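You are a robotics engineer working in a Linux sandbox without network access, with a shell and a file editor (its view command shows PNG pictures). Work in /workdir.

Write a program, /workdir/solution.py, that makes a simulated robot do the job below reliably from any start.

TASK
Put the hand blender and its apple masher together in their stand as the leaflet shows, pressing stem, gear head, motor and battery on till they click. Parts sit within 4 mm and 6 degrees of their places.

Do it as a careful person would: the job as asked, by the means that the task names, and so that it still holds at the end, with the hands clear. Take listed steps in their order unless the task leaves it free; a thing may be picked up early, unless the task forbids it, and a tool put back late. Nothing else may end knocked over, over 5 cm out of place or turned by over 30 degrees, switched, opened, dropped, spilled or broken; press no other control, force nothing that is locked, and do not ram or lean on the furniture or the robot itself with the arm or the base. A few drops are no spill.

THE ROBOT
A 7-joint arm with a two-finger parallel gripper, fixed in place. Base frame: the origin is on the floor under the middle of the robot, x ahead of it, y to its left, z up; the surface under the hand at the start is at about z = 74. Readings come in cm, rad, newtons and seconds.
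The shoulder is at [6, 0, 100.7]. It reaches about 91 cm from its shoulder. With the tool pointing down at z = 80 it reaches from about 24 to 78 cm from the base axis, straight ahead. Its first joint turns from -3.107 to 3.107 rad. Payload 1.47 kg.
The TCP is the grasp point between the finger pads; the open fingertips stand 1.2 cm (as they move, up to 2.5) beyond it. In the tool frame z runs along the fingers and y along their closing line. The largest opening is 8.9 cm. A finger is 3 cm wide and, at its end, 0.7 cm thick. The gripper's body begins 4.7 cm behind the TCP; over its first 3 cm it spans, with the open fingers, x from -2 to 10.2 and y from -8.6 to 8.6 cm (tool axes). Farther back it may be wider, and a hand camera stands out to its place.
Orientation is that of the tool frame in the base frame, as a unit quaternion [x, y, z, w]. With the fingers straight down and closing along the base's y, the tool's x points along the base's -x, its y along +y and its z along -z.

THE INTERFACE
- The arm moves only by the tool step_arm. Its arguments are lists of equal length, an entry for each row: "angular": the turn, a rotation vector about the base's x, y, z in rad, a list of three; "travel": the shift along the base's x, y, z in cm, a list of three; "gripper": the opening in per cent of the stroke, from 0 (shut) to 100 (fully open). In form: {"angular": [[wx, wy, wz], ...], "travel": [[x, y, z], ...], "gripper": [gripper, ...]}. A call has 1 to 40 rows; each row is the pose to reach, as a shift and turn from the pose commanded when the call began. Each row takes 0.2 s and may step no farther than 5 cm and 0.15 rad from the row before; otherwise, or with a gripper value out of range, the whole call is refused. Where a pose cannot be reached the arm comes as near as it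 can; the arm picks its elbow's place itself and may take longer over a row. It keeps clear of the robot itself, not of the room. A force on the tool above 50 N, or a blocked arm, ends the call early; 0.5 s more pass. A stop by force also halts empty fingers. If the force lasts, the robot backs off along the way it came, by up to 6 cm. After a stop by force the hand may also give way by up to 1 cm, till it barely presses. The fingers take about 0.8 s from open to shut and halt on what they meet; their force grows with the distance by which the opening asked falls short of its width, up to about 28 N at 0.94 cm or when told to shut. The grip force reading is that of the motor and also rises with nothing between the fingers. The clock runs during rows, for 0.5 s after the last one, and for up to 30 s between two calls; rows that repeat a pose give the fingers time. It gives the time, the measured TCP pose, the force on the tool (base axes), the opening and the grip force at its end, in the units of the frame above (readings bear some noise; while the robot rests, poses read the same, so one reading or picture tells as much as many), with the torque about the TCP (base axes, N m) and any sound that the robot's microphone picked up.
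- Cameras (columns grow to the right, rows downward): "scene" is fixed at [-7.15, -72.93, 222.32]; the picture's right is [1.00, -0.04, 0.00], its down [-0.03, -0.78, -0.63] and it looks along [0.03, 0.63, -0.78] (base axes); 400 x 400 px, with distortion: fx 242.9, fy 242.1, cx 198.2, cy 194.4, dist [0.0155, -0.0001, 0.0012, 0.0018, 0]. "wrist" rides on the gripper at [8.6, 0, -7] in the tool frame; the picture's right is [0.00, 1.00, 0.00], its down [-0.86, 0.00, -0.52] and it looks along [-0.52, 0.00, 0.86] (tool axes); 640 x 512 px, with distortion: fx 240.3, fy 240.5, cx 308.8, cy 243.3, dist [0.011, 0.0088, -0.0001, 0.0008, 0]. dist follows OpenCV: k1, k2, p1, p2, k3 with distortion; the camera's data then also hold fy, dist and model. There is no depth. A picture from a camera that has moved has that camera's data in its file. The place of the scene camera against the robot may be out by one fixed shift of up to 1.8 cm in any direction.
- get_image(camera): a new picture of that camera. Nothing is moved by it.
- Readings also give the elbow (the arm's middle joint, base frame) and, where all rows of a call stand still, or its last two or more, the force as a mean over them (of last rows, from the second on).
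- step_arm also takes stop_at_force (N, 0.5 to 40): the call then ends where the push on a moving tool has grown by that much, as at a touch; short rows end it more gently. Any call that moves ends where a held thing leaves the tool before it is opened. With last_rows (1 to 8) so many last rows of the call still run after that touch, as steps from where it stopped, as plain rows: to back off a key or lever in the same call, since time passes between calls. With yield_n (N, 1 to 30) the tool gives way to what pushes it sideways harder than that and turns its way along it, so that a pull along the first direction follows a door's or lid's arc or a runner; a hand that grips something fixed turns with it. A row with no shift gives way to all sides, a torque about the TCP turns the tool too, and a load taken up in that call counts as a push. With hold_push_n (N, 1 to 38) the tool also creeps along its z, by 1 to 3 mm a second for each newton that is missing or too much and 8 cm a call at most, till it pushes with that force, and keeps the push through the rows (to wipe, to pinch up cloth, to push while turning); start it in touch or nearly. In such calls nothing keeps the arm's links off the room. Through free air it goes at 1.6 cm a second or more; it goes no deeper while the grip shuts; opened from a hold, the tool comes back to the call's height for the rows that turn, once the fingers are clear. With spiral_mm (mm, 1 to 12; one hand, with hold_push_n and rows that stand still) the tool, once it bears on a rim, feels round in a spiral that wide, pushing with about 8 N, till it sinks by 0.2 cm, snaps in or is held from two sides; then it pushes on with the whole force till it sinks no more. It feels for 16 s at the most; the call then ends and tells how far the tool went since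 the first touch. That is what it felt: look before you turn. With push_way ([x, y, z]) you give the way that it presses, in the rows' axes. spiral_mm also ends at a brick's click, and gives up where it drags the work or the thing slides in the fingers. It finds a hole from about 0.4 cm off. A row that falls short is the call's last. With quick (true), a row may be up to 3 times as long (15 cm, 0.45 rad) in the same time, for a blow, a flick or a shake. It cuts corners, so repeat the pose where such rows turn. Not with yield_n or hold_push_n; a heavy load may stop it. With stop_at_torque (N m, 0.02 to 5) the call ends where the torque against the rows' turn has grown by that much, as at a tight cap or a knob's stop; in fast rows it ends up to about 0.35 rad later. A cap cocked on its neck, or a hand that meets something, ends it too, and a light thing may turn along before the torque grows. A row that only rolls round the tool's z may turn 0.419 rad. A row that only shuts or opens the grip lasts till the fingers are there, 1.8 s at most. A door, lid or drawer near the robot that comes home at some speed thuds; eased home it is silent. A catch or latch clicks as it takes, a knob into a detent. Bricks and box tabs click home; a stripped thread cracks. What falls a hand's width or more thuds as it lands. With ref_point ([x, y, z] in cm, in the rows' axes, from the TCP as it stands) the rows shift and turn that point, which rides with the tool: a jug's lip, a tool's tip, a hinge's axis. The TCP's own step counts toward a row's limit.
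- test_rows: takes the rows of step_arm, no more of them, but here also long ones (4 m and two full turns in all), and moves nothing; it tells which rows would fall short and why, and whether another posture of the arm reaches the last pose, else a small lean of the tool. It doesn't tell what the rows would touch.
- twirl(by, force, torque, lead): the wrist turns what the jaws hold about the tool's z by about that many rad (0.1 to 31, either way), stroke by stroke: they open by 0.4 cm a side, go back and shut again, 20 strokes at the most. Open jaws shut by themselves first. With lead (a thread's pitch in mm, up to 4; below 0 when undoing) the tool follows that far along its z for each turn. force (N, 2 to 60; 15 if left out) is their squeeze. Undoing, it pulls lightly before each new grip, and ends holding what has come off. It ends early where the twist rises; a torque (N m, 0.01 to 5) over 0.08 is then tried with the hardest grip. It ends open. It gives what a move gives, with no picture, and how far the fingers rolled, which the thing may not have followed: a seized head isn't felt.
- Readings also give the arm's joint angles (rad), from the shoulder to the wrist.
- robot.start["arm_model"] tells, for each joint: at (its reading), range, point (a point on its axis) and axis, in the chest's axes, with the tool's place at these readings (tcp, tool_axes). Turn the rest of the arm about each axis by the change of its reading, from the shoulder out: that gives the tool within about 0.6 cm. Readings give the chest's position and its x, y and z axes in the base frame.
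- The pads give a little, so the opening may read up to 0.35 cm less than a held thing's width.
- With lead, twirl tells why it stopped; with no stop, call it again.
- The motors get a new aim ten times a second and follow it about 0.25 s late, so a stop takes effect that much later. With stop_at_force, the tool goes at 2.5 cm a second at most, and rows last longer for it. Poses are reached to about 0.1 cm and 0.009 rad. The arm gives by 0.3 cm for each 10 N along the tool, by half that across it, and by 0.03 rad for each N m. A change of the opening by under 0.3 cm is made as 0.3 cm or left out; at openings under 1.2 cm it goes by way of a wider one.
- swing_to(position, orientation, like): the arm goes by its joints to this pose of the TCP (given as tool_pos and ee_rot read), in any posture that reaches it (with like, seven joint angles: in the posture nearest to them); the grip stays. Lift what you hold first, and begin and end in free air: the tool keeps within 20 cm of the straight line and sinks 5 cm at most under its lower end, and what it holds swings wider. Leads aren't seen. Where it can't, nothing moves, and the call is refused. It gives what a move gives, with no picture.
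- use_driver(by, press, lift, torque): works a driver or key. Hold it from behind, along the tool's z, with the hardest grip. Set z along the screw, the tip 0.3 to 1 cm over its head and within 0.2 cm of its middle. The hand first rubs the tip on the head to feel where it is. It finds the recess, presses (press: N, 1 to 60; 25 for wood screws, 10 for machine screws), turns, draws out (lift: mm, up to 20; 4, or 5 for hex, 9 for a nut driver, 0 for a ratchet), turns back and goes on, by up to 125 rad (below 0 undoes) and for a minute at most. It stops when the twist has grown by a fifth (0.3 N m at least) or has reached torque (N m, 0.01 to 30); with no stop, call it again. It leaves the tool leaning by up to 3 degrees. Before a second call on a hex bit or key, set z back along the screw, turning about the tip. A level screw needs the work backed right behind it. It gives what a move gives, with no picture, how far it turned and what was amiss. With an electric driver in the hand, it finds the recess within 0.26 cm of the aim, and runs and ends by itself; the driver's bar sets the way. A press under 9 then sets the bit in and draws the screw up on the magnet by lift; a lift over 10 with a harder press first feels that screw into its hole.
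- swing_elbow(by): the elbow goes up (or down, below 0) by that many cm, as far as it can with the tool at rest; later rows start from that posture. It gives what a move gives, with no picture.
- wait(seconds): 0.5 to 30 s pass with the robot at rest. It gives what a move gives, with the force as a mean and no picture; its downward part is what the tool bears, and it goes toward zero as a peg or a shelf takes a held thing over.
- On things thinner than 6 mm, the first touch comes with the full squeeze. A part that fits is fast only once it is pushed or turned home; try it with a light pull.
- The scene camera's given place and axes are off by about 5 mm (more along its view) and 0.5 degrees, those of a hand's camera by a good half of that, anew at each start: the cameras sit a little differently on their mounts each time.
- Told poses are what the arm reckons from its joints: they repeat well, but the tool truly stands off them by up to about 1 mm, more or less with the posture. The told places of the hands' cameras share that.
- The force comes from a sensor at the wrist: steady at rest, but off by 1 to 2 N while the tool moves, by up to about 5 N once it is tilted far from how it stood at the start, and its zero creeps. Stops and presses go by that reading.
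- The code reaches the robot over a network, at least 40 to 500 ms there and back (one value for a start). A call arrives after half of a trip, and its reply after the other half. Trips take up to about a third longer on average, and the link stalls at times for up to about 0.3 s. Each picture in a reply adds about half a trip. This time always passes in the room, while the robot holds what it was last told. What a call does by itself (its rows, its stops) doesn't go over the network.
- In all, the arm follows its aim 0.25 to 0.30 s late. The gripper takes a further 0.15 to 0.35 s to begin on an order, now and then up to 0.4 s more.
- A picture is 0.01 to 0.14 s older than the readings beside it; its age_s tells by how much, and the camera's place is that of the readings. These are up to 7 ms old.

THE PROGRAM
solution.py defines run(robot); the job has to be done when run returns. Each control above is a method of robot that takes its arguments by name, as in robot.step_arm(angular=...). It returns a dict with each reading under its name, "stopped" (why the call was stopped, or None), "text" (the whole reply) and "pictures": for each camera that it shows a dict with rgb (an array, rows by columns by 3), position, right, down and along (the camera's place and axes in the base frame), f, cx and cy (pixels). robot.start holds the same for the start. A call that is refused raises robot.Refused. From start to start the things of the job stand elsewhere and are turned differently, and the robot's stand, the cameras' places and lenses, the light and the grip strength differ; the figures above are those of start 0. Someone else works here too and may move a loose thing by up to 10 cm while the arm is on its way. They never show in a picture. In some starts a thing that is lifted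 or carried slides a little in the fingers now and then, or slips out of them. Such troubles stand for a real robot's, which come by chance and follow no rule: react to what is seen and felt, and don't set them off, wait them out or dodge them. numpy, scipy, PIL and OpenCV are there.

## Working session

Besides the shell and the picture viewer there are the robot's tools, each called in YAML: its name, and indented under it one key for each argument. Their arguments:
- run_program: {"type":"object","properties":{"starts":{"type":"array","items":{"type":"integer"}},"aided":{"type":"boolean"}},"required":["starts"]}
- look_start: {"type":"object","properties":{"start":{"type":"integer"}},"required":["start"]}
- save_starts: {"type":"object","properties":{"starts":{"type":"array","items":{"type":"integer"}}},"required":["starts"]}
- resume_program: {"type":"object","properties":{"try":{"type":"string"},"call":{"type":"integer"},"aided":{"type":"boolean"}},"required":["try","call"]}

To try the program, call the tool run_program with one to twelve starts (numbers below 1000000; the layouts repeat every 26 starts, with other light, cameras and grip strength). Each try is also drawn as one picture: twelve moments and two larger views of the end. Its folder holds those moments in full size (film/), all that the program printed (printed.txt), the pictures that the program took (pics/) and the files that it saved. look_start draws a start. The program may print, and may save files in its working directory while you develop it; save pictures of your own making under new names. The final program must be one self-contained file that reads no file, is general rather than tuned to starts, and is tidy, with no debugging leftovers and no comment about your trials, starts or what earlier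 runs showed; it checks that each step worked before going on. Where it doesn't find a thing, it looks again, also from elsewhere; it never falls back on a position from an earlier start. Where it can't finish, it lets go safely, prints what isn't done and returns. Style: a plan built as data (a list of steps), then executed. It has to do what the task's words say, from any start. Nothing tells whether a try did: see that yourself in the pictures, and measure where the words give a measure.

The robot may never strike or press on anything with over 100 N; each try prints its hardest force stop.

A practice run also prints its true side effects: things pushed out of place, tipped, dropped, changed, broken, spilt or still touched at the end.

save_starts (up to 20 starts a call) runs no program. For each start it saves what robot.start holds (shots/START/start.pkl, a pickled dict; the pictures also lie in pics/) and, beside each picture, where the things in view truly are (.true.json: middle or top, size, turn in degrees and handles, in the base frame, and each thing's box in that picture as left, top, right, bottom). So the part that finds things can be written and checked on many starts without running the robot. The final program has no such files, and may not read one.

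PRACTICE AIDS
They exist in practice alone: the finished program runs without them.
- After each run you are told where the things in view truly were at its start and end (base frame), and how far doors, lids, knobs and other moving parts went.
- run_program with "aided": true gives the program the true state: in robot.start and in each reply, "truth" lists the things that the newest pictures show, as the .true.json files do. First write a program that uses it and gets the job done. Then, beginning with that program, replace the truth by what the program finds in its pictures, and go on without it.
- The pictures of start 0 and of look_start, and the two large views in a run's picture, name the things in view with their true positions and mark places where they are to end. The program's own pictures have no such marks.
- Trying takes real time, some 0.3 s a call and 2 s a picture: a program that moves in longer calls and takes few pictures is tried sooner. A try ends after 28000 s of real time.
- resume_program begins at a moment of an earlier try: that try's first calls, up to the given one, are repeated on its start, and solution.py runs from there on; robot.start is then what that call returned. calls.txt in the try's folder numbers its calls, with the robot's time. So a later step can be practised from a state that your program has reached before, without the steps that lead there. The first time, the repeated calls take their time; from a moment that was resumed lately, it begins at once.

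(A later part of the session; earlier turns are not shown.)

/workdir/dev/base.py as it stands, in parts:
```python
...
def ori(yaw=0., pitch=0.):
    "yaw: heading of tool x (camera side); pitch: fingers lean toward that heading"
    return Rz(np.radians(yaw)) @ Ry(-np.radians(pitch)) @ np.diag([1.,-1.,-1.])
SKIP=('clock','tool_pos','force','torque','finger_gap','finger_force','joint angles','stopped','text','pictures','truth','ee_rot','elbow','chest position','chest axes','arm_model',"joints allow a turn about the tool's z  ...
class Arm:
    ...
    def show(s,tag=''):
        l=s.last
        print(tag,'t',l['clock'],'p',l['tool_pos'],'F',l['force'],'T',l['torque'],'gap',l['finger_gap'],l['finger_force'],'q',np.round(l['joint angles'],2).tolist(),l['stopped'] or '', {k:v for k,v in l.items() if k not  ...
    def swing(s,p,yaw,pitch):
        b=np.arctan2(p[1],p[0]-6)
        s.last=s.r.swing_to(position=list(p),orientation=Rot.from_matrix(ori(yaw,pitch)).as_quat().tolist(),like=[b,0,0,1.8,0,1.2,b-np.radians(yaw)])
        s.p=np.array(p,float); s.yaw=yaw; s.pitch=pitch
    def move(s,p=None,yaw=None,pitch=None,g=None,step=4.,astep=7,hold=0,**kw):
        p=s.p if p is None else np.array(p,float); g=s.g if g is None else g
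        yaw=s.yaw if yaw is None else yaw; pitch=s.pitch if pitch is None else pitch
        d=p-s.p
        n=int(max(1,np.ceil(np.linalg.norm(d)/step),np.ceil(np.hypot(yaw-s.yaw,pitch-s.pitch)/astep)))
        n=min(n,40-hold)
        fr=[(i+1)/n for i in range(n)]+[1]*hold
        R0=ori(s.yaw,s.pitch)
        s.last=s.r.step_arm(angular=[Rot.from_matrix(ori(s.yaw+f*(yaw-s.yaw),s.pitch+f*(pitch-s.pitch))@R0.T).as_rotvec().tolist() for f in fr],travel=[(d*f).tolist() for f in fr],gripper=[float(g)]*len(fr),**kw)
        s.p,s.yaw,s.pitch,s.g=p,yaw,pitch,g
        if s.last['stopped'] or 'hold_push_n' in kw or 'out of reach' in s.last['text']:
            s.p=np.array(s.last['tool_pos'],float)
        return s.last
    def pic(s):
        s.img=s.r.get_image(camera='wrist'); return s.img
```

View /workdir/pics/c.png

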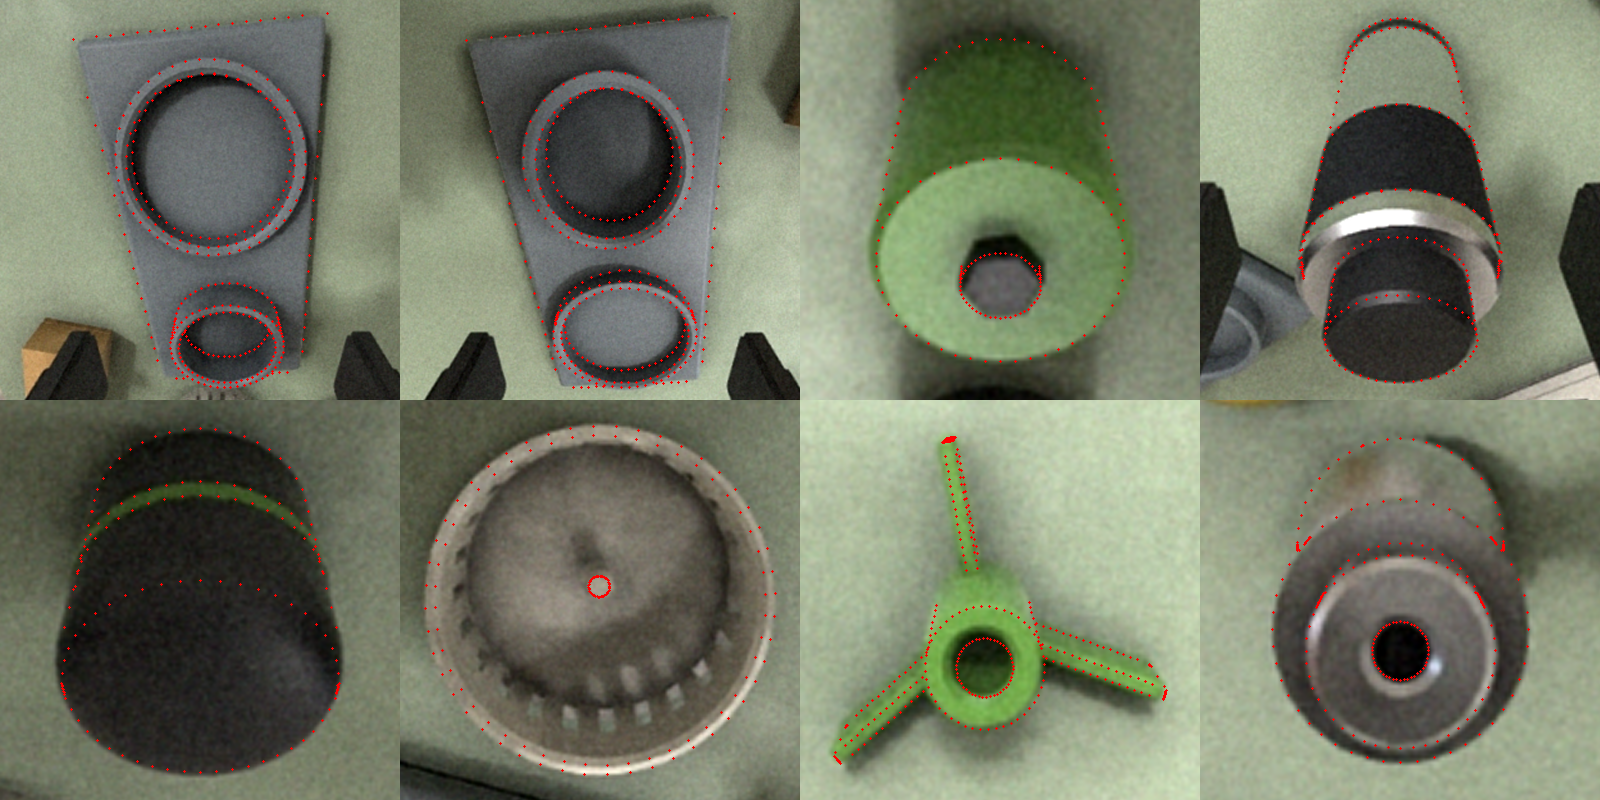

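```bash
cd /workdir; cat > dev/t1.py <<'EOF'
def run(robot):
    a=Arm(robot)
    a.swing([40,0,108],0,0)
    B=np.array([47.88,1.91]); S=np.array([48.84,-9.05])
    def tr(n):
        for t in a.pic()['truth']:
            if n in t['name'] : print('     ',t['name'],t['centre'],t['yaw'],t['tilt'],t['foot_top_z'])
    def job(n,xy,zg,yaw,op,T,zb,yaw2,push,H,op2,off=(0,0)):
        # zg: TCP over part's foot; zb: foot height where the touch search starts
        print('==',n)
        a.move([a.p[0],a.p[1],max(H,a.p[2])]); a.move([*xy,H],yaw,g=op); a.move([*xy,74+zg+3]); a.move([*xy,74+zg],step=1.5)
        a.move(g=0,hold=2); print('gap',a.last['finger_gap'],a.last['finger_force']); a.pic()
        a.move([*xy,H],hold=3); print('w',a.last.get('mean force'))
        T=T+off
        a.move([*T,H],yaw2); a.move([*T,zb+zg],hold=2); tr(n)
        a.move([*T,zb+zg-9],step=.5,stop_at_force=3); a.show('touch'); tr(n)
        a.move(hold=3,hold_push_n=push,spiral_mm=4); a.show('push'); tr(n)
        a.move(g=op2,hold=2); a.show('open'); a.move([*T,a.p[2]+4]); tr(n)
    job('cage',(48.1,-21.08),3.4,-70,100,B,77.2,0,8,96,100)
    job('paddle',(34.93,10.74),4.1,140,50,B,79.5,0,8,96,40)
    job('stem',(60.66,-22.32),9.8,-80,80,B,80,0,25,102,80)
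    job('rod',(37.17,-11.96),9.3,-60,50,B,90.5,0,8,104,50)
    job('gear',(51.54,17.33),4.0,-60,75,B,92.5,0,25,100,80)
    job('foot',(63.36,25.15),12.6,130,80,S,78.5,-85,8,111,70)
    job('rod',(35.65,-17.76),9.3,-60,50,S,90.5,-85,8,104,50)
    job('motor',(43.72,22.04),10,-10,85,S,92.5,-85,25,108,80)
    job('battery',(41.06,-34),4.0,-90,85,S,101.5,-85,25,108,80)
    a.move([55,-3,112],0,0); tr('')
EOF
cat dev/base.py dev/t1.py > solution.py
```

```text
(no output)
```

run_program:
  starts: [1]
  aided: true

```text
start 1: the program ran to its end; ended at 354 s after 156 calls; force stops 0; side effects: none; picture: runs/006_start1/film.png
truly, at the start (base frame, cm): blender stand middle [48.4, -3.2, 75.9], turned -85.0 degrees; mashing cage middle [48.1, -21.1, 75.8], turned 99.0 degrees; mashing paddle middle [34.3, 11.1, 75.7], turned 151.0 degrees; drive rod middle [37.2, -11.9, 78.7], turned 75.0 degrees; blending foot middle [63.3, 25.2, 81.0], turned -82.0 degrees; drive rod middle [35.7, -17.7, 78.7], turned 75.0 degrees; masher stem middle [60.7, -22.3, 79.6], turned -11.0 degrees; gear head middle [51.5, 17.4, 76.6], turned 98.0 degrees; motor unit middle [43.7, 22.1, 80.0], turned 79.0 degrees; battery pack middle [41.1, -34.0, 76.3], turned 84.0 degrees; rod holder middle [36.4, -14.8, 75.6], turned -105.0 degrees
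truly, at the end (base frame, cm): blender stand middle [48.3, -3.3, 75.9], turned -85.0 degrees; mashing cage middle [47.8, 1.9, 77.2], turned 173.0 degrees; mashing paddle middle [48.6, 1.9, 77.5], turned 12.0 degrees; drive rod middle [47.6, 1.2, 81.6], turned 125.0 degrees; blending foot middle [54.9, -6.9, 79.4], turned 109.0 degrees; drive rod middle [42.8, -16.0, 74.6], turned 58.0 degrees; masher stem middle [67.9, -19.2, 76.8], turned -171.0 degrees; gear head middle [35.3, -7.0, 76.2], turned -99.0 degrees; motor unit middle [48.2, -8.8, 86.9], turned 5.0 degrees; battery pack middle [37.9, -32.1, 76.4], turned 48.0 degrees; leaflet middle [80.0, -1.0, 87.3], turned -88.0 degrees; rod holder middle [36.2, -15.0, 75.6], turned -102.0 degrees
 4.0 1 [92.5, 104.5]
touch t 295.1 p [48.82, -9.08, 93.44] F [-0.5, 0.7, -2.7] T [-0.09, -0.07, 0.01] gap 4.79 28.0 q [-0.15, -0.06, -0.04, 2.2, -0.06, 1.01, 1.96]  
      motor unit [48.9, -9.1, 89.5] 4.0 1 [83.5, 95.5]
push t 303.7 p [48.49, -9.58, 90.74] F [0.1, 0.5, -0.5] T [-0.04, -0.01, 0.01] gap 4.79 28.0 q [-0.16, -0.04, -0.04, 2.27, -0.06, 0.91, 1.93] stopped in row 4: it sank and bears again, or is held from two sides; the commanded pose is now the measured one {'mean force': [-1.1, 0.07, 7.82], 'the tool went since the first touch': [-0.41, -0.48, -2.08], 'stopped in row 4': 'it sank and bears again, or is held from two sides; the commanded pose is now the measured one'}
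      motor unit [48.7, -9.5, 86.9] 4.0 4 [80.7, 93.2]
open t 305.7 p [48.5, -9.58, 90.75] F [-0.1, 0.9, 0.6] T [-0.13, 0.01, 0.01] gap 7.1 0.0 q [-0.16, -0.04, -0.04, 2.27, -0.06, 0.92, 1.93]  {'mean force': [-0.11, 0.7, 0.42]}
      motor unit [48.6, -9.5, 86.9] 4.0 4 [80.7, 93.2]
== battery
gap 4.76 27.7
w None
      battery pack [37.9, -32.1, 76.4] 48.0 90 [73.2, 79.6]
touch t 327.8 p [48.84, -9.03, 96.47] F [-0.1, 0.7, 0.7] T [-0.09, 0.0, 0.01] gap 0.0 22.7 q [-0.12, -0.1, -0.06, 2.16, -0.06, 1.08, 1.94]  
      battery pack [37.9, -32.1, 76.4] 48.0 90 [73.2, 79.6]
push t 346.0 p [49.25, -8.78, 95.45] F [-0.6, 1.5, 8.8] T [-0.07, -0.02, 0.02] gap 0.0 23.3 q [-0.12, -0.09, -0.06, 2.18, -0.06, 1.04, 1.95]  {'mean force': [-0.37, 1.26, 7.81], 'the tool went since the first touch': [0.29, 0.37, -0.03]}
      battery pack [37.9, -32.1, 76.4] 48.0 90 [73.2, 79.6]
open t 349.0 p [49.26, -8.8, 95.48] F [-0.3, 1.1, 0.1] T [-0.17, -0.02, 0.0] gap 7.1 0.0 q [-0.12, -0.09, -0.06, 2.18, -0.06, 1.04, 1.95]  {'mean force': [-0.38, 0.92, 0.44]}
      battery pack [37.9, -32.1, 76.4] 48.0 90 [73.2, 79.6]
      blender stand [48.3, -3.3, 75.9] -85.0 0 [74.0, 77.8]
      mashing cage [47.8, 1.9, 77.2] 173.0 0 [75.4, 79.0]
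      mashing paddle [48.6, 1.9, 77.5] 12.0 0 [75.8, 79.2]
      drive rod [47.6, 1.2, 81.6] 125.0 11 [77.3, 86.0]
      blending foot [54.9, -6.9, 79.4] 109.0 81 [75.3, 83.4]
      drive rod [42.8, -16.0, 74.6] 58.0 87 [73.4, 75.7]
      masher stem [67.9, -19.2, 76.8] -171.0 103 [70.1, 83.4]
      gear head [35.3, -7.0, 76.2] -99.0 90 [73.3, 79.1]
      motor unit [48.2, -8.8, 86.9] 5.0 6 [80.7, 93.2]
      battery pack [37.9, -32.1, 76.4] 48.0 90 [73.2, 79.6]
      leaflet [80.0, -1.0, 87.3] -88.0 0 [74.0, 100.5]
      rod holder [36.2, -15.0, 75.6] -102.0 0 [74.0, 77.2]
```

```bash
cd /workdir; sed -E 's/ q \[[^]]*\]//' $(ls -d runs/*/ | tail -1)printed.txt | cut -c1-330 | head -100
```

```text
== cage
gap 7.91 27.7
w [-0.45, 0.43, 0.09]
      mashing cage [47.9, 1.9, 79.0] 169.0 0 [77.2, 80.8]
touch t 21.5 p [47.85, 1.9, 78.87] F [-0.8, 0.4, 1.6] T [-0.07, -0.06, 0.0] gap 7.91 27.5 stopped in row 5: the force on the tool changed by as much as was asked; the commanded pose now lies on the row's line, as far along as the tool got {'stopped in row 5': "the force on the tool changed by as much as was asked; the commanded 
      mashing cage [47.9, 1.9, 77.2] 169.0 0 [75.4, 79.0]
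push t 29.2 p [47.73, 1.86, 78.94] F [-0.2, 0.8, 0.4] T [-0.04, 0.06, -0.03] gap 7.91 27.7 stopped in row 4: it sank and bears again, or is held from two sides; the commanded pose is now the measured one {'mean force': [-1.34, 0.4, 7.28], 'the tool went since the first touch': [-0.16, -0.03, 0.05], 'stopped in row 4': 'it sank a
      mashing cage [47.8, 1.9, 77.3] 171.0 1 [75.4, 79.1]
open t 31.2 p [47.74, 1.84, 78.94] F [0.1, 0.2, 0.0] T [-0.03, 0.03, -0.01] gap 8.89 0.0  {'mean force': [0.13, 0.37, 0.0]}
      mashing cage [47.8, 1.9, 77.2] 171.0 0 [75.4, 79.0]
== paddle
gap 1.75 27.8
w [-0.5, 0.31, 0.42]
      mashing paddle [48.7, 2.1, 81.2] 12.0 0 [79.5, 82.9]
touch t 55.3 p [47.85, 1.89, 81.22] F [-0.3, 0.6, 0.2] T [-0.08, -0.02, 0.0] gap 1.75 28.2 stopped in row 7: the force on the tool changed by as much as was asked; the commanded pose now lies on the row's line, as far along as the tool got {'stopped in row 7': "the force on the tool changed by as much as was asked; the commanded
      mashing paddle [48.6, 2.1, 78.8] 12.0 0 [77.1, 80.5]
push t 58.4 p [47.96, 1.89, 79.89] F [-0.6, 0.6, 1.1] T [-0.08, -0.05, 0.01] gap 1.75 27.4 stopped in row 4: it sank and bears again, or is held from two sides; the commanded pose is now the measured one {'mean force': [-1.58, 0.54, 4.37], 'the tool went since the first touch': [0.05, 0.0, -1.32], 'stopped in row 4': 'it sank an
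      mashing paddle [48.8, 2.1, 77.5] 12.0 0 [75.8, 79.2]
open t 60.4 p [47.97, 1.89, 79.89] F [-0.3, 0.7, 0.5] T [-0.1, -0.02, 0.01] gap 3.57 0.0  {'mean force': [-0.38, 0.67, 0.66]}
      mashing paddle [48.8, 2.1, 77.5] 12.0 0 [75.8, 79.2]
== stem
gap 3.67 26.3
w [-0.49, 0.17, -0.08]
      masher stem [67.9, -19.2, 76.8] -171.0 103 [70.1, 83.4]
touch t 83.0 p [47.92, 1.89, 81.67] F [-0.5, 0.4, 0.9] T [-0.06, -0.02, 0.01] gap 0.0 22.3 stopped in row 18: the force on the tool changed by as much as was asked; the commanded pose now lies on the row's line, as far along as the tool got {'stopped in row 18': "the force on the tool changed by as much as was asked; the command
      masher stem [67.9, -19.2, 76.8] -171.0 103 [70.1, 83.4]
push t 100.6 p [47.98, 1.82, 81.67] F [1.7, -0.1, 7.8] T [-0.07, -0.02, 0.0] gap 0.0 22.1  {'mean force': [-0.75, 0.11, 8.04], 'the tool went since the first touch': [0.01, -0.07, 0.01]}
      masher stem [67.9, -19.2, 76.8] -171.0 103 [70.1, 83.4]
open t 103.7 p [47.95, 1.83, 81.69] F [-0.4, 0.6, 0.2] T [-0.08, -0.04, 0.0] gap 7.1 0.0  {'mean force': [-0.27, 0.68, 0.38]}
      masher stem [67.9, -19.2, 76.8] -171.0 103 [70.1, 83.4]
== rod
gap 1.36 27.7
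w [-0.4, 0.8, 0.35]
      drive rod [47.6, 2.0, 95.3] 135.0 1 [91.0, 99.5]
      drive rod [35.6, -17.7, 78.7] 77.0 0 [74.5, 83.0]
      rod holder [36.3, -14.8, 75.6] -103.0 0 [74.0, 77.2]
touch t 125.7 p [47.6, 1.94, 90.36] F [0.2, 0.4, 0.2] T [-0.06, 0.03, -0.01] gap 1.36 27.4  
      drive rod [47.6, 2.0, 86.2] 135.0 1 [82.0, 90.5]
      drive rod [35.6, -17.7, 78.7] 77.0 0 [74.5, 83.0]
      rod holder [36.3, -14.8, 75.6] -103.0 0 [74.0, 77.2]
push t 146.2 p [47.91, 1.84, 85.45] F [-0.7, 0.9, 8.7] T [-0.1, 0.07, 0.0] gap 1.33 27.9  {'mean force': [-0.23, 0.55, 6.77], 'the tool went since the first touch': [0.1, -0.01, -0.27]}
      drive rod [47.9, 1.9, 81.6] 129.0 0 [77.4, 85.9]
      drive rod [35.6, -17.7, 78.7] 77.0 0 [74.5, 83.0]
      rod holder [36.3, -14.8, 75.6] -103.0 0 [74.0, 77.2]
open t 148.8 p [47.91, 1.83, 85.46] F [0.1, 0.8, 0.3] T [-0.1, 0.03, 0.0] gap 4.41 0.0  {'mean force': [-0.04, 0.77, 0.45]}
      drive rod [48.1, 2.6, 81.6] 127.0 10 [77.3, 86.0]
      drive rod [35.6, -17.7, 78.7] 77.0 0 [74.5, 83.0]
      rod holder [36.3, -14.8, 75.6] -103.0 0 [74.0, 77.2]
== gear
gap 4.41 27.9
w [-0.47, 0.66, -0.09]
      gear head [47.6, 2.0, 95.1] 158.0 0 [92.5, 97.8]
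touch t 170.2 p [47.66, 1.96, 89.33] F [0.3, 0.8, 1.3] T [-0.06, 0.0, 0.0] gap 4.41 27.7 stopped in row 15: the force on the tool changed by as much as was asked; the commanded pose now lies on the row's line, as far along as the tool got {'stopped in row 15': "the force on the tool changed by as much as was asked; the commanded
      gear head [47.7, 2.0, 88.4] 158.0 0 [85.8, 91.0]
push t 187.9 p [47.66, 1.96, 89.18] F [0.7, 1.8, 7.3] T [0.03, -0.16, -0.01] gap 4.41 27.2  {'mean force': [0.42, 1.81, 7.48], 'the tool went since the first touch': [-0.13, 0.06, -0.1]}
      gear head [47.7, 2.0, 88.3] 158.0 1 [85.6, 90.9]
open t 190.5 p [47.66, 1.97, 89.22] F [-0.3, 0.7, 0.2] T [-0.1, -0.03, 0.0] gap 7.07 0.1  {'mean force': [-0.09, 0.73, 0.33]}
      gear head [35.3, -7.0, 76.2] -99.0 90 [73.3, 79.1]
== foot
gap 4.09 28.0
w [-0.17, 0.36, -0.42]
      blending foot [48.5, -9.1, 85.6] 63.0 1 [78.5, 92.7]
touch t 218.0 p [48.6, -9.05, 89.8] F [0.4, 0.8, 0.0] T [-0.03, 0.0, 0.0] gap 4.09 27.7 stopped in row 4: the force on the tool changed by as much as was asked; the commanded pose now lies on the row's line, as far along as the tool got {'stopped in row 4': "the force on the tool changed by as much as was asked; the commanded po
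      blending foot [48.5, -9.1, 84.8] 63.0 1 [77.7, 91.9]
push t 235.6 p [48.83, -9.49, 89.5] F [0.3, 4.8, 7.8] T [0.16, 0.16, -0.07] gap 3.95 24.8  {'mean force': [0.73, 1.67, 6.78], 'the tool went since the first touch': [0.13, -0.44, -0.28]}
      blending foot [48.8, -9.4, 84.8] 60.0 2 [77.7, 92.0]
open t 238.7 p [48.83, -9.5, 89.5] F [0.0, 0.8, 0.5] T [-0.12, 0.02, 0.0] gap 6.19 0.0  {'mean force': [0.1, 0.79, 0.4]}
      blending foot [53.6, -6.3, 78.1] 144.0 114 [71.4, 84.8]
== rod
gap 1.36 28.1
w [-0.27, 0.84, 0.44]
      drive rod [47.7, 1.2, 81.6] 125.0 11 [77.3, 86.0]
      drive rod [48.7, -9.3, 95.2] 53.0 0 [91.0, 99.5]
      rod holder [36.2, -15.0, 75.6] -102.0 0 [74.0, 77.2]
touch t 261.9 p [48.7, -9.24, 90.38] F [-0.6, 0.6, 0.5] T [-0.08, -0.09, 0.01] gap 1.36 27.8  
      drive rod [47.7, 1.2, 81.6] 125.0 11 [77.3, 86.0]
      drive rod [48.7, -9.2, 86.2] 53.0 0 [82.0, 90.5]
      rod holder [36.2, -15.0, 75.6] -102.0 0 [74.0, 77.2]
push t 269.4 p [48.18, -9.78, 84.31] F [0.1, 1.2, 1.5] T [-0.12, -0.02, 0.03] gap 1.36 27.8 stopped in row 4: it sank and bears again, or is held from two sides; the commanded pose is now the measured one {'mean force': [-1.32, 0.07, 2.92], 'the tool went since the first touch': [-0.43, -0.35, -1.38], 'stopped in row 4': 'it san
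      drive rod [47.7, 1.2, 81.6] 125.0 11 [77.3, 86.0]
      drive rod [48.2, -9.8, 80.2] 53.0 1 [75.9, 84.5]
      rod holder [36.2, -15.0, 75.6] -102.0 0 [74.0, 77.2]
open t 271.4 p [48.16, -9.81, 84.36] F [-0.5, -0.5, 2.2] T [-0.18, -0.08, -0.02] gap 4.44 0.5  {'mean force': [-0.17, 0.22, 2.24]}
      drive rod [45.3, -11.3, 78.3] -59.0 77 [76.4, 80.3]
      rod holder [36.2, -15.0, 75.6] -102.0 0 [74.0, 77.2]
== motor
gap 4.79 27.9
w [-0.67, 0.42, -2.5]
      motor unit [48.9, -9.1, 98.5] 4.0 1 [92.5, 104.5]
touch t 295.1 p [48.82, -9.08, 93.44] F [-0.5, 0.7, -2.7] T [-0.09, -0.07, 0.01] gap 4.79 28.0  
      motor unit [48.9, -9.1, 89.5] 4.0 1 [83.5, 95.5]
push t 303.7 p [48.49, -9.58, 90.74] F [0.1, 0.5, -0.5] T [-0.04, -0.01, 0.01] gap 4.79 28.0 stopped in row 4: it sank and bears again, or is held from two sides; the commanded pose is now the measured one {'mean force': [-1.1, 0.07, 7.82], 'the tool went since the first touch': [-0.41, -0.48, -2.08], 'stopped in row 4': 'it san
      motor unit [48.7, -9.5, 86.9] 4.0 4 [80.7, 93.2]
open t 305.7 p [48.5, -9.58, 90.75] F [-0.1, 0.9, 0.6] T [-0.13, 0.01, 0.01] gap 7.1 0.0  {'mean force': [-0.11, 0.7, 0.42]}
      motor unit [48.6, -9.5, 86.9] 4.0 4 [80.7, 93.2]
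== battery
gap 4.76 27.7
w None
      battery pack [37.9, -32.1, 76.4] 48.0 90 [73.2, 79.6]
touch t 327.8 p [48.84, -9.03, 96.47] F [-0.1, 0.7, 0.7] T [-0.09, 0.0, 0.01] gap 0.0 22.7  
```

```bash
cd /workdir; python3 - <<'EOF'
s=open('dev/base.py').read()
s=s.replace("d=p-s.p\n","d=p-np.array(s.last['tool_pos']) if moved else np.zeros(3)\n").replace("p=s.p if p is None else np.array(p,float); g=","moved=p is not None; p=s.p if p is None else np.array(p,float); g=")
s=s.replace("R0=ori(s.yaw,s.pitch)","R0=Rot.from_quat(s.last['ee_rot']).as_matrix() if moved else ori(s.yaw,s.pitch)")
s=s.replace("        return s.last\n","""        ex={k:v for k,v in s.last.items() if k not in SKIP and k!='mean force' and not k.startswith('stopped in')}
        if ex or s.last['stopped']: print('  !',s.last['clock'],s.last['tool_pos'],s.last['finger_gap'],(s.last['stopped'] or '')[:90],ex)
        return s.last
""")
s=s.replace("""'q',np.round(l['joint angles'],2).tolist(),l['stopped'] or '', {k:v for k,v in l.items() if k not in SKIP} or '')""","l.get('mean force',''))")
open('dev/base.py','w').write(s)
s=open('dev/t1.py').read()
s=s.replace("if n in t['name'] :","if n in t['name'] and (n!='rod' or t['centre'][0]>42):").replace("a.show('open'); ","").replace("a.show('touch'); ","").replace("a.show('push'); ","")
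open('dev/t1.py','w').write(s)
EOF
cat dev/base.py dev/t1.py > solution.py
```

```text
(no output)
```

run_program:
  starts: [1]
  aided: true

```text
start 1: the program ran to its end; ended at 374 s after 156 calls; force stops 0; side effects: none; picture: runs/007_start1/film.png
truly, at the start (base frame, cm): blender stand middle [48.4, -3.2, 75.9], turned -85.0 degrees; mashing cage middle [48.1, -21.1, 75.8], turned 99.0 degrees; mashing paddle middle [34.3, 11.1, 75.7], turned 151.0 degrees; drive rod middle [37.2, -11.9, 78.7], turned 75.0 degrees; blending foot middle [63.3, 25.2, 81.0], turned -82.0 degrees; drive rod middle [35.7, -17.7, 78.7], turned 75.0 degrees; masher stem middle [60.7, -22.3, 79.6], turned -11.0 degrees; gear head middle [51.5, 17.4, 76.6], turned 98.0 degrees; motor unit middle [43.7, 22.1, 80.0], turned 79.0 degrees; battery pack middle [41.1, -34.0, 76.3], turned 84.0 degrees; rod holder middle [36.4, -14.8, 75.6], turned -105.0 degrees
truly, at the end (base frame, cm): blender stand middle [48.1, -3.2, 75.9], turned -85.0 degrees; mashing cage middle [47.8, 2.1, 77.2], turned 180.0 degrees; blending foot middle [72.9, 25.9, 76.4], turned -86.0 degrees; drive rod middle [48.0, -3.0, 76.0], turned -84.0 degrees; masher stem middle [47.8, 2.1, 84.1], turned 73.0 degrees; gear head middle [47.8, 2.1, 90.7], turned 158.0 degrees; motor unit middle [39.0, -13.9, 76.4], turned 180.0 degrees; battery pack middle [48.9, -9.0, 77.7], turned 87.0 degrees; leaflet middle [80.0, -1.0, 87.3], turned -88.0 degrees; rod holder middle [34.0, -14.8, 75.6], turned -90.0 degrees
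 1.9, 92.0] 158.0 0 [89.4, 94.6]
  ! 186.5 [48.02, 1.95, 92.07] 4.41 stopped in row 4: it sank and bears again, or is held from two sides; the commanded pose i {'the tool went since the first touch': [0.03, 0.02, -1.1], 'heard': 'snap, snap'}
      gear head [48.0, 2.0, 90.7] 158.0 0 [88.1, 93.3]
      gear head [47.9, 2.0, 90.7] 158.0 0 [88.1, 93.3]
== foot
gap 4.03 27.4
  ! 204.4 [63.29, 25.14, 100.95] 1.61 stopped in row 5: the held thing left the tool; the commanded pose is now the measured one {}
w None
      blending foot [72.9, 25.9, 76.4] -86.0 95 [72.9, 79.9]
      blending foot [72.9, 25.9, 76.4] -86.0 95 [72.9, 79.9]
  ! 234.3 [48.4, -8.31, 77.86] 0.0  {'the tool went since the first touch': [-0.48, 0.77, 0.0]}
      blending foot [72.9, 25.9, 76.4] -86.0 95 [72.9, 79.9]
      blending foot [72.9, 25.9, 76.4] -86.0 95 [72.9, 79.9]
== rod
gap 1.33 28.0
w [-0.44, 1.0, 0.43]
      drive rod [48.8, -9.0, 95.2] 50.0 0 [91.0, 99.5]
      drive rod [48.8, -9.1, 86.2] 50.0 0 [82.0, 90.5]
  ! 279.1 [48.94, -9.09, 83.89] 1.33  {'the tool went since the first touch': [0.04, 0.02, -0.3]}
      drive rod [49.0, -9.0, 79.6] 52.0 0 [75.4, 83.9]
      drive rod [47.6, -5.5, 78.3] 34.0 123 [75.3, 81.2]
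== motor
gap 4.79 27.8
w [-0.64, 0.69, -2.52]
      motor unit [48.8, -8.9, 98.6] 4.0 0 [92.6, 104.6]
      motor unit [48.9, -8.9, 89.5] 4.0 0 [83.5, 95.5]
  ! 327.0 [49.3, -9.88, 87.01] 4.79  {'the tool went since the first touch': [0.29, -0.68, -0.6]}
      motor unit [49.2, -9.7, 83.1] 2.0 3 [77.0, 89.2]
      motor unit [39.0, -13.9, 76.4] 180.0 90 [73.6, 79.1]
== battery
gap 4.76 27.5
w [-0.34, 0.94, -0.63]
      battery pack [48.9, -9.1, 103.8] 90.0 0 [101.4, 106.1]
      battery pack [48.9, -9.0, 94.8] 90.0 0 [92.4, 97.2]
      battery pack [48.9, -9.0, 86.8] 90.0 0 [84.5, 89.2]
  ! 368.6 [48.87, -9.07, 88.5] 7.07  {'heard': 'thud'}
      battery pack [48.9, -9.0, 77.7] 87.0 0 [75.4, 80.1]
      blender stand [48.1, -3.2, 75.9] -85.0 0 [74.0, 77.8]
      mashing cage [47.8, 2.1, 77.2] 180.0 0 [75.4, 79.0]
      blending foot [72.9, 25.9, 76.4] -86.0 95 [72.9, 79.9]
      drive rod [48.0, -3.0, 76.0] -84.0 87 [74.8, 77.1]
      masher stem [47.8, 2.1, 84.1] 73.0 0 [78.4, 89.7]
      gear head [47.8, 2.1, 90.7] 158.0 0 [88.1, 93.3]
      motor unit [39.0, -13.9, 76.4] 180.0 90 [73.6, 79.1]
      battery pack [48.9, -9.0, 77.7] 87.0 0 [75.4, 80.1]
      leaflet [80.0, -1.0, 87.3] -88.0 0 [74.0, 100.5]
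      rod holder [34.0, -14.8, 75.6] -90.0 0 [74.0, 77.2]
```

```bash
cd /workdir; cat $(ls -d runs/*/ | tail -1)printed.txt | cut -c1-250 | head -62
```

```text
== cage
gap 7.91 27.7
w [-0.65, 0.71, 0.31]
      mashing cage [48.0, 1.9, 79.1] 169.0 0 [77.3, 80.9]
  ! 22.2 [47.95, 1.89, 78.75] 7.91 stopped in row 6: the force on the tool changed by as much as was asked; the commanded pos {}
      mashing cage [48.0, 1.9, 77.2] 169.0 0 [75.4, 79.0]
  ! 39.8 [47.88, 1.93, 78.68] 7.91  {'the tool went since the first touch': [-0.09, 0.03, -0.04]}
      mashing cage [47.9, 2.0, 77.2] 172.0 0 [75.4, 79.0]
      mashing cage [47.9, 2.0, 77.2] 172.0 0 [75.4, 79.0]
== paddle
gap 1.75 28.0
w [-0.6, 0.52, 0.37]
      mashing paddle [48.6, 2.2, 81.2] 18.0 0 [79.5, 83.0]
  ! 68.0 [47.93, 1.86, 79.89] 1.71 stopped in row 10: the force on the tool changed by as much as was asked; the commanded po {}
      mashing paddle [48.7, 2.2, 77.5] 18.0 0 [75.8, 79.2]
  ! 75.6 [47.53, 2.02, 79.92] 1.68 stopped in row 4: it sank and bears again, or is held from two sides; the commanded pose i {'the tool went since the first touch': [-0.4, 0.15, 0.02]}
      mashing paddle [48.3, 2.3, 77.5] 20.0 0 [75.8, 79.3]
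      mashing paddle [48.3, 2.3, 77.5] 20.0 0 [75.8, 79.2]
== stem
gap 3.64 27.6
w [-0.4, 0.51, -0.37]
      masher stem [47.9, 1.9, 85.7] 69.0 0 [80.0, 91.4]
  ! 100.7 [47.92, 1.94, 88.43] 3.64 stopped in row 5: the force on the tool changed by as much as was asked; the commanded pos {}
      masher stem [47.9, 2.0, 84.2] 70.0 1 [78.5, 90.0]
  ! 118.3 [47.97, 2.05, 88.38] 3.6  {'the tool went since the first touch': [0.01, 0.11, -0.01]}
      masher stem [48.0, 2.0, 84.2] 71.0 1 [78.5, 89.9]
      masher stem [47.9, 2.0, 84.2] 71.0 0 [78.5, 89.8]
== rod
gap 1.33 27.9
w [-0.11, 0.7, 0.16]
      drive rod [47.9, 1.9, 95.2] 135.0 0 [91.0, 99.5]
  ! 142.9 [47.87, 1.9, 92.38] 1.33 stopped in row 18: the force on the tool changed by as much as was asked; the commanded po {}
      drive rod [47.9, 1.9, 87.8] 135.0 0 [83.5, 92.1]
  ! 160.5 [47.89, 1.91, 92.37] 1.33  {'the tool went since the first touch': [-0.07, 0.0, 0.0]}
      drive rod [47.9, 2.0, 87.8] 136.0 0 [83.5, 92.0]
      drive rod [47.9, 1.9, 86.9] 90.0 0 [82.6, 91.1]
== gear
gap 4.41 27.6
w [-0.19, 0.67, -0.15]
      gear head [47.8, 1.9, 95.2] 158.0 0 [92.5, 97.8]
  ! 182.5 [47.92, 1.89, 93.33] 4.41 stopped in row 9: the force on the tool changed by as much as was asked; the commanded pos {}
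      gear head [47.9, 1.9, 92.0] 158.0 0 [89.4, 94.6]
  ! 186.5 [48.02, 1.95, 92.07] 4.41 stopped in row 4: it sank and bears again, or is held from two sides; the commanded pose i {'the tool went since the first touch': [0.03, 0.02, -1.1], 'heard': 'snap, snap'}
      gear head [48.0, 2.0, 90.7] 158.0 0 [88.1, 93.3]
      gear head [47.9, 2.0, 90.7] 158.0 0 [88.1, 93.3]
== foot
gap 4.03 27.4
  ! 204.4 [63.29, 25.14, 100.95] 1.61 stopped in row 5: the held thing left the tool; the commanded pose is now the measured one {}
w None
      blending foot [72.9, 25.9, 76.4] -86.0 95 [72.9, 79.9]
      blending foot [72.9, 25.9, 76.4] -86.0 95 [72.9, 79.9]
  ! 234.3 [48.4, -8.31, 77.86] 0.0  {'the tool went since the first touch': [-0.48, 0.77, 0.0]}
      blending foot [72.9, 25.9, 76.4] -86.0 95 [72.9, 79.9]
      blending foot [72.9, 25.9, 76.4] -86.0 95 [72.9, 79.9]
== rod
gap 1.33 28.0
w [-0.44, 1.0, 0.43]
      drive rod [48.8, -9.0, 95.2] 50.0 0 [91.0, 99.5]
      drive rod [48.8, -9.1, 86.2] 50.0 0 [82.0, 90.5]
  ! 279.1 [48.94, -9.09, 83.89] 1.33  {'the tool went since the first touch': [0.04, 0.02, -0.3]}
      drive rod [49.0, -9.0, 79.6] 52.0 0 [75.4, 83.9]
      drive rod [47.6, -5.5, 78.3] 34.0 123 [75.3, 81.2]
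```

```bash
cd /workdir; cat > dev/t2.py <<'EOF'
def run(robot):
    a=Arm(robot); T={}
    def pic():
        for t in a.pic()['truth']: T[t['name']+str(t['centre'])]=t
    a.move([a.p[0],a.p[1],108])
    a.swing([36,-18,106],0,30); a.move([35,-18,104],hold=1); pic()
    for p,y in [((56,-20,104),0),((52,-12,102),90),((56,22,104),0),((52,16,102),-90),((35,20,104),0)]:
        a.move(p,y,hold=1); pic()
    s=[t for t in T.values() if 'stand' in t['name']][0]['centre']
    b=np.degrees(np.arctan2(s[1],s[0]-6))
    for y,pt in [(-110,10),(0,25),(110,10)]:
        a.move([min(s[0],68),s[1],93],b+y,pt,hold=1); pic()
    json.dump(list(T.values()),open('truth.json','w'))
    if abs(robot.start['tool_pos'][0]-38.4)<.1:
        r=robot.test_rows(angular=[[0,0,0],[0,0,2.5],[0,0,0]],travel=[[-5,0,0],[-5,0,0],[60,0,0]],gripper=[100]*3); print(r)
        r=robot.test_rows(angular=[[0,0,0]],travel=[[-5,0,0]],gripper=[100]); print(r)
EOF
cat dev/base.py dev/t2.py > solution.py
```

```text
(no output)
```

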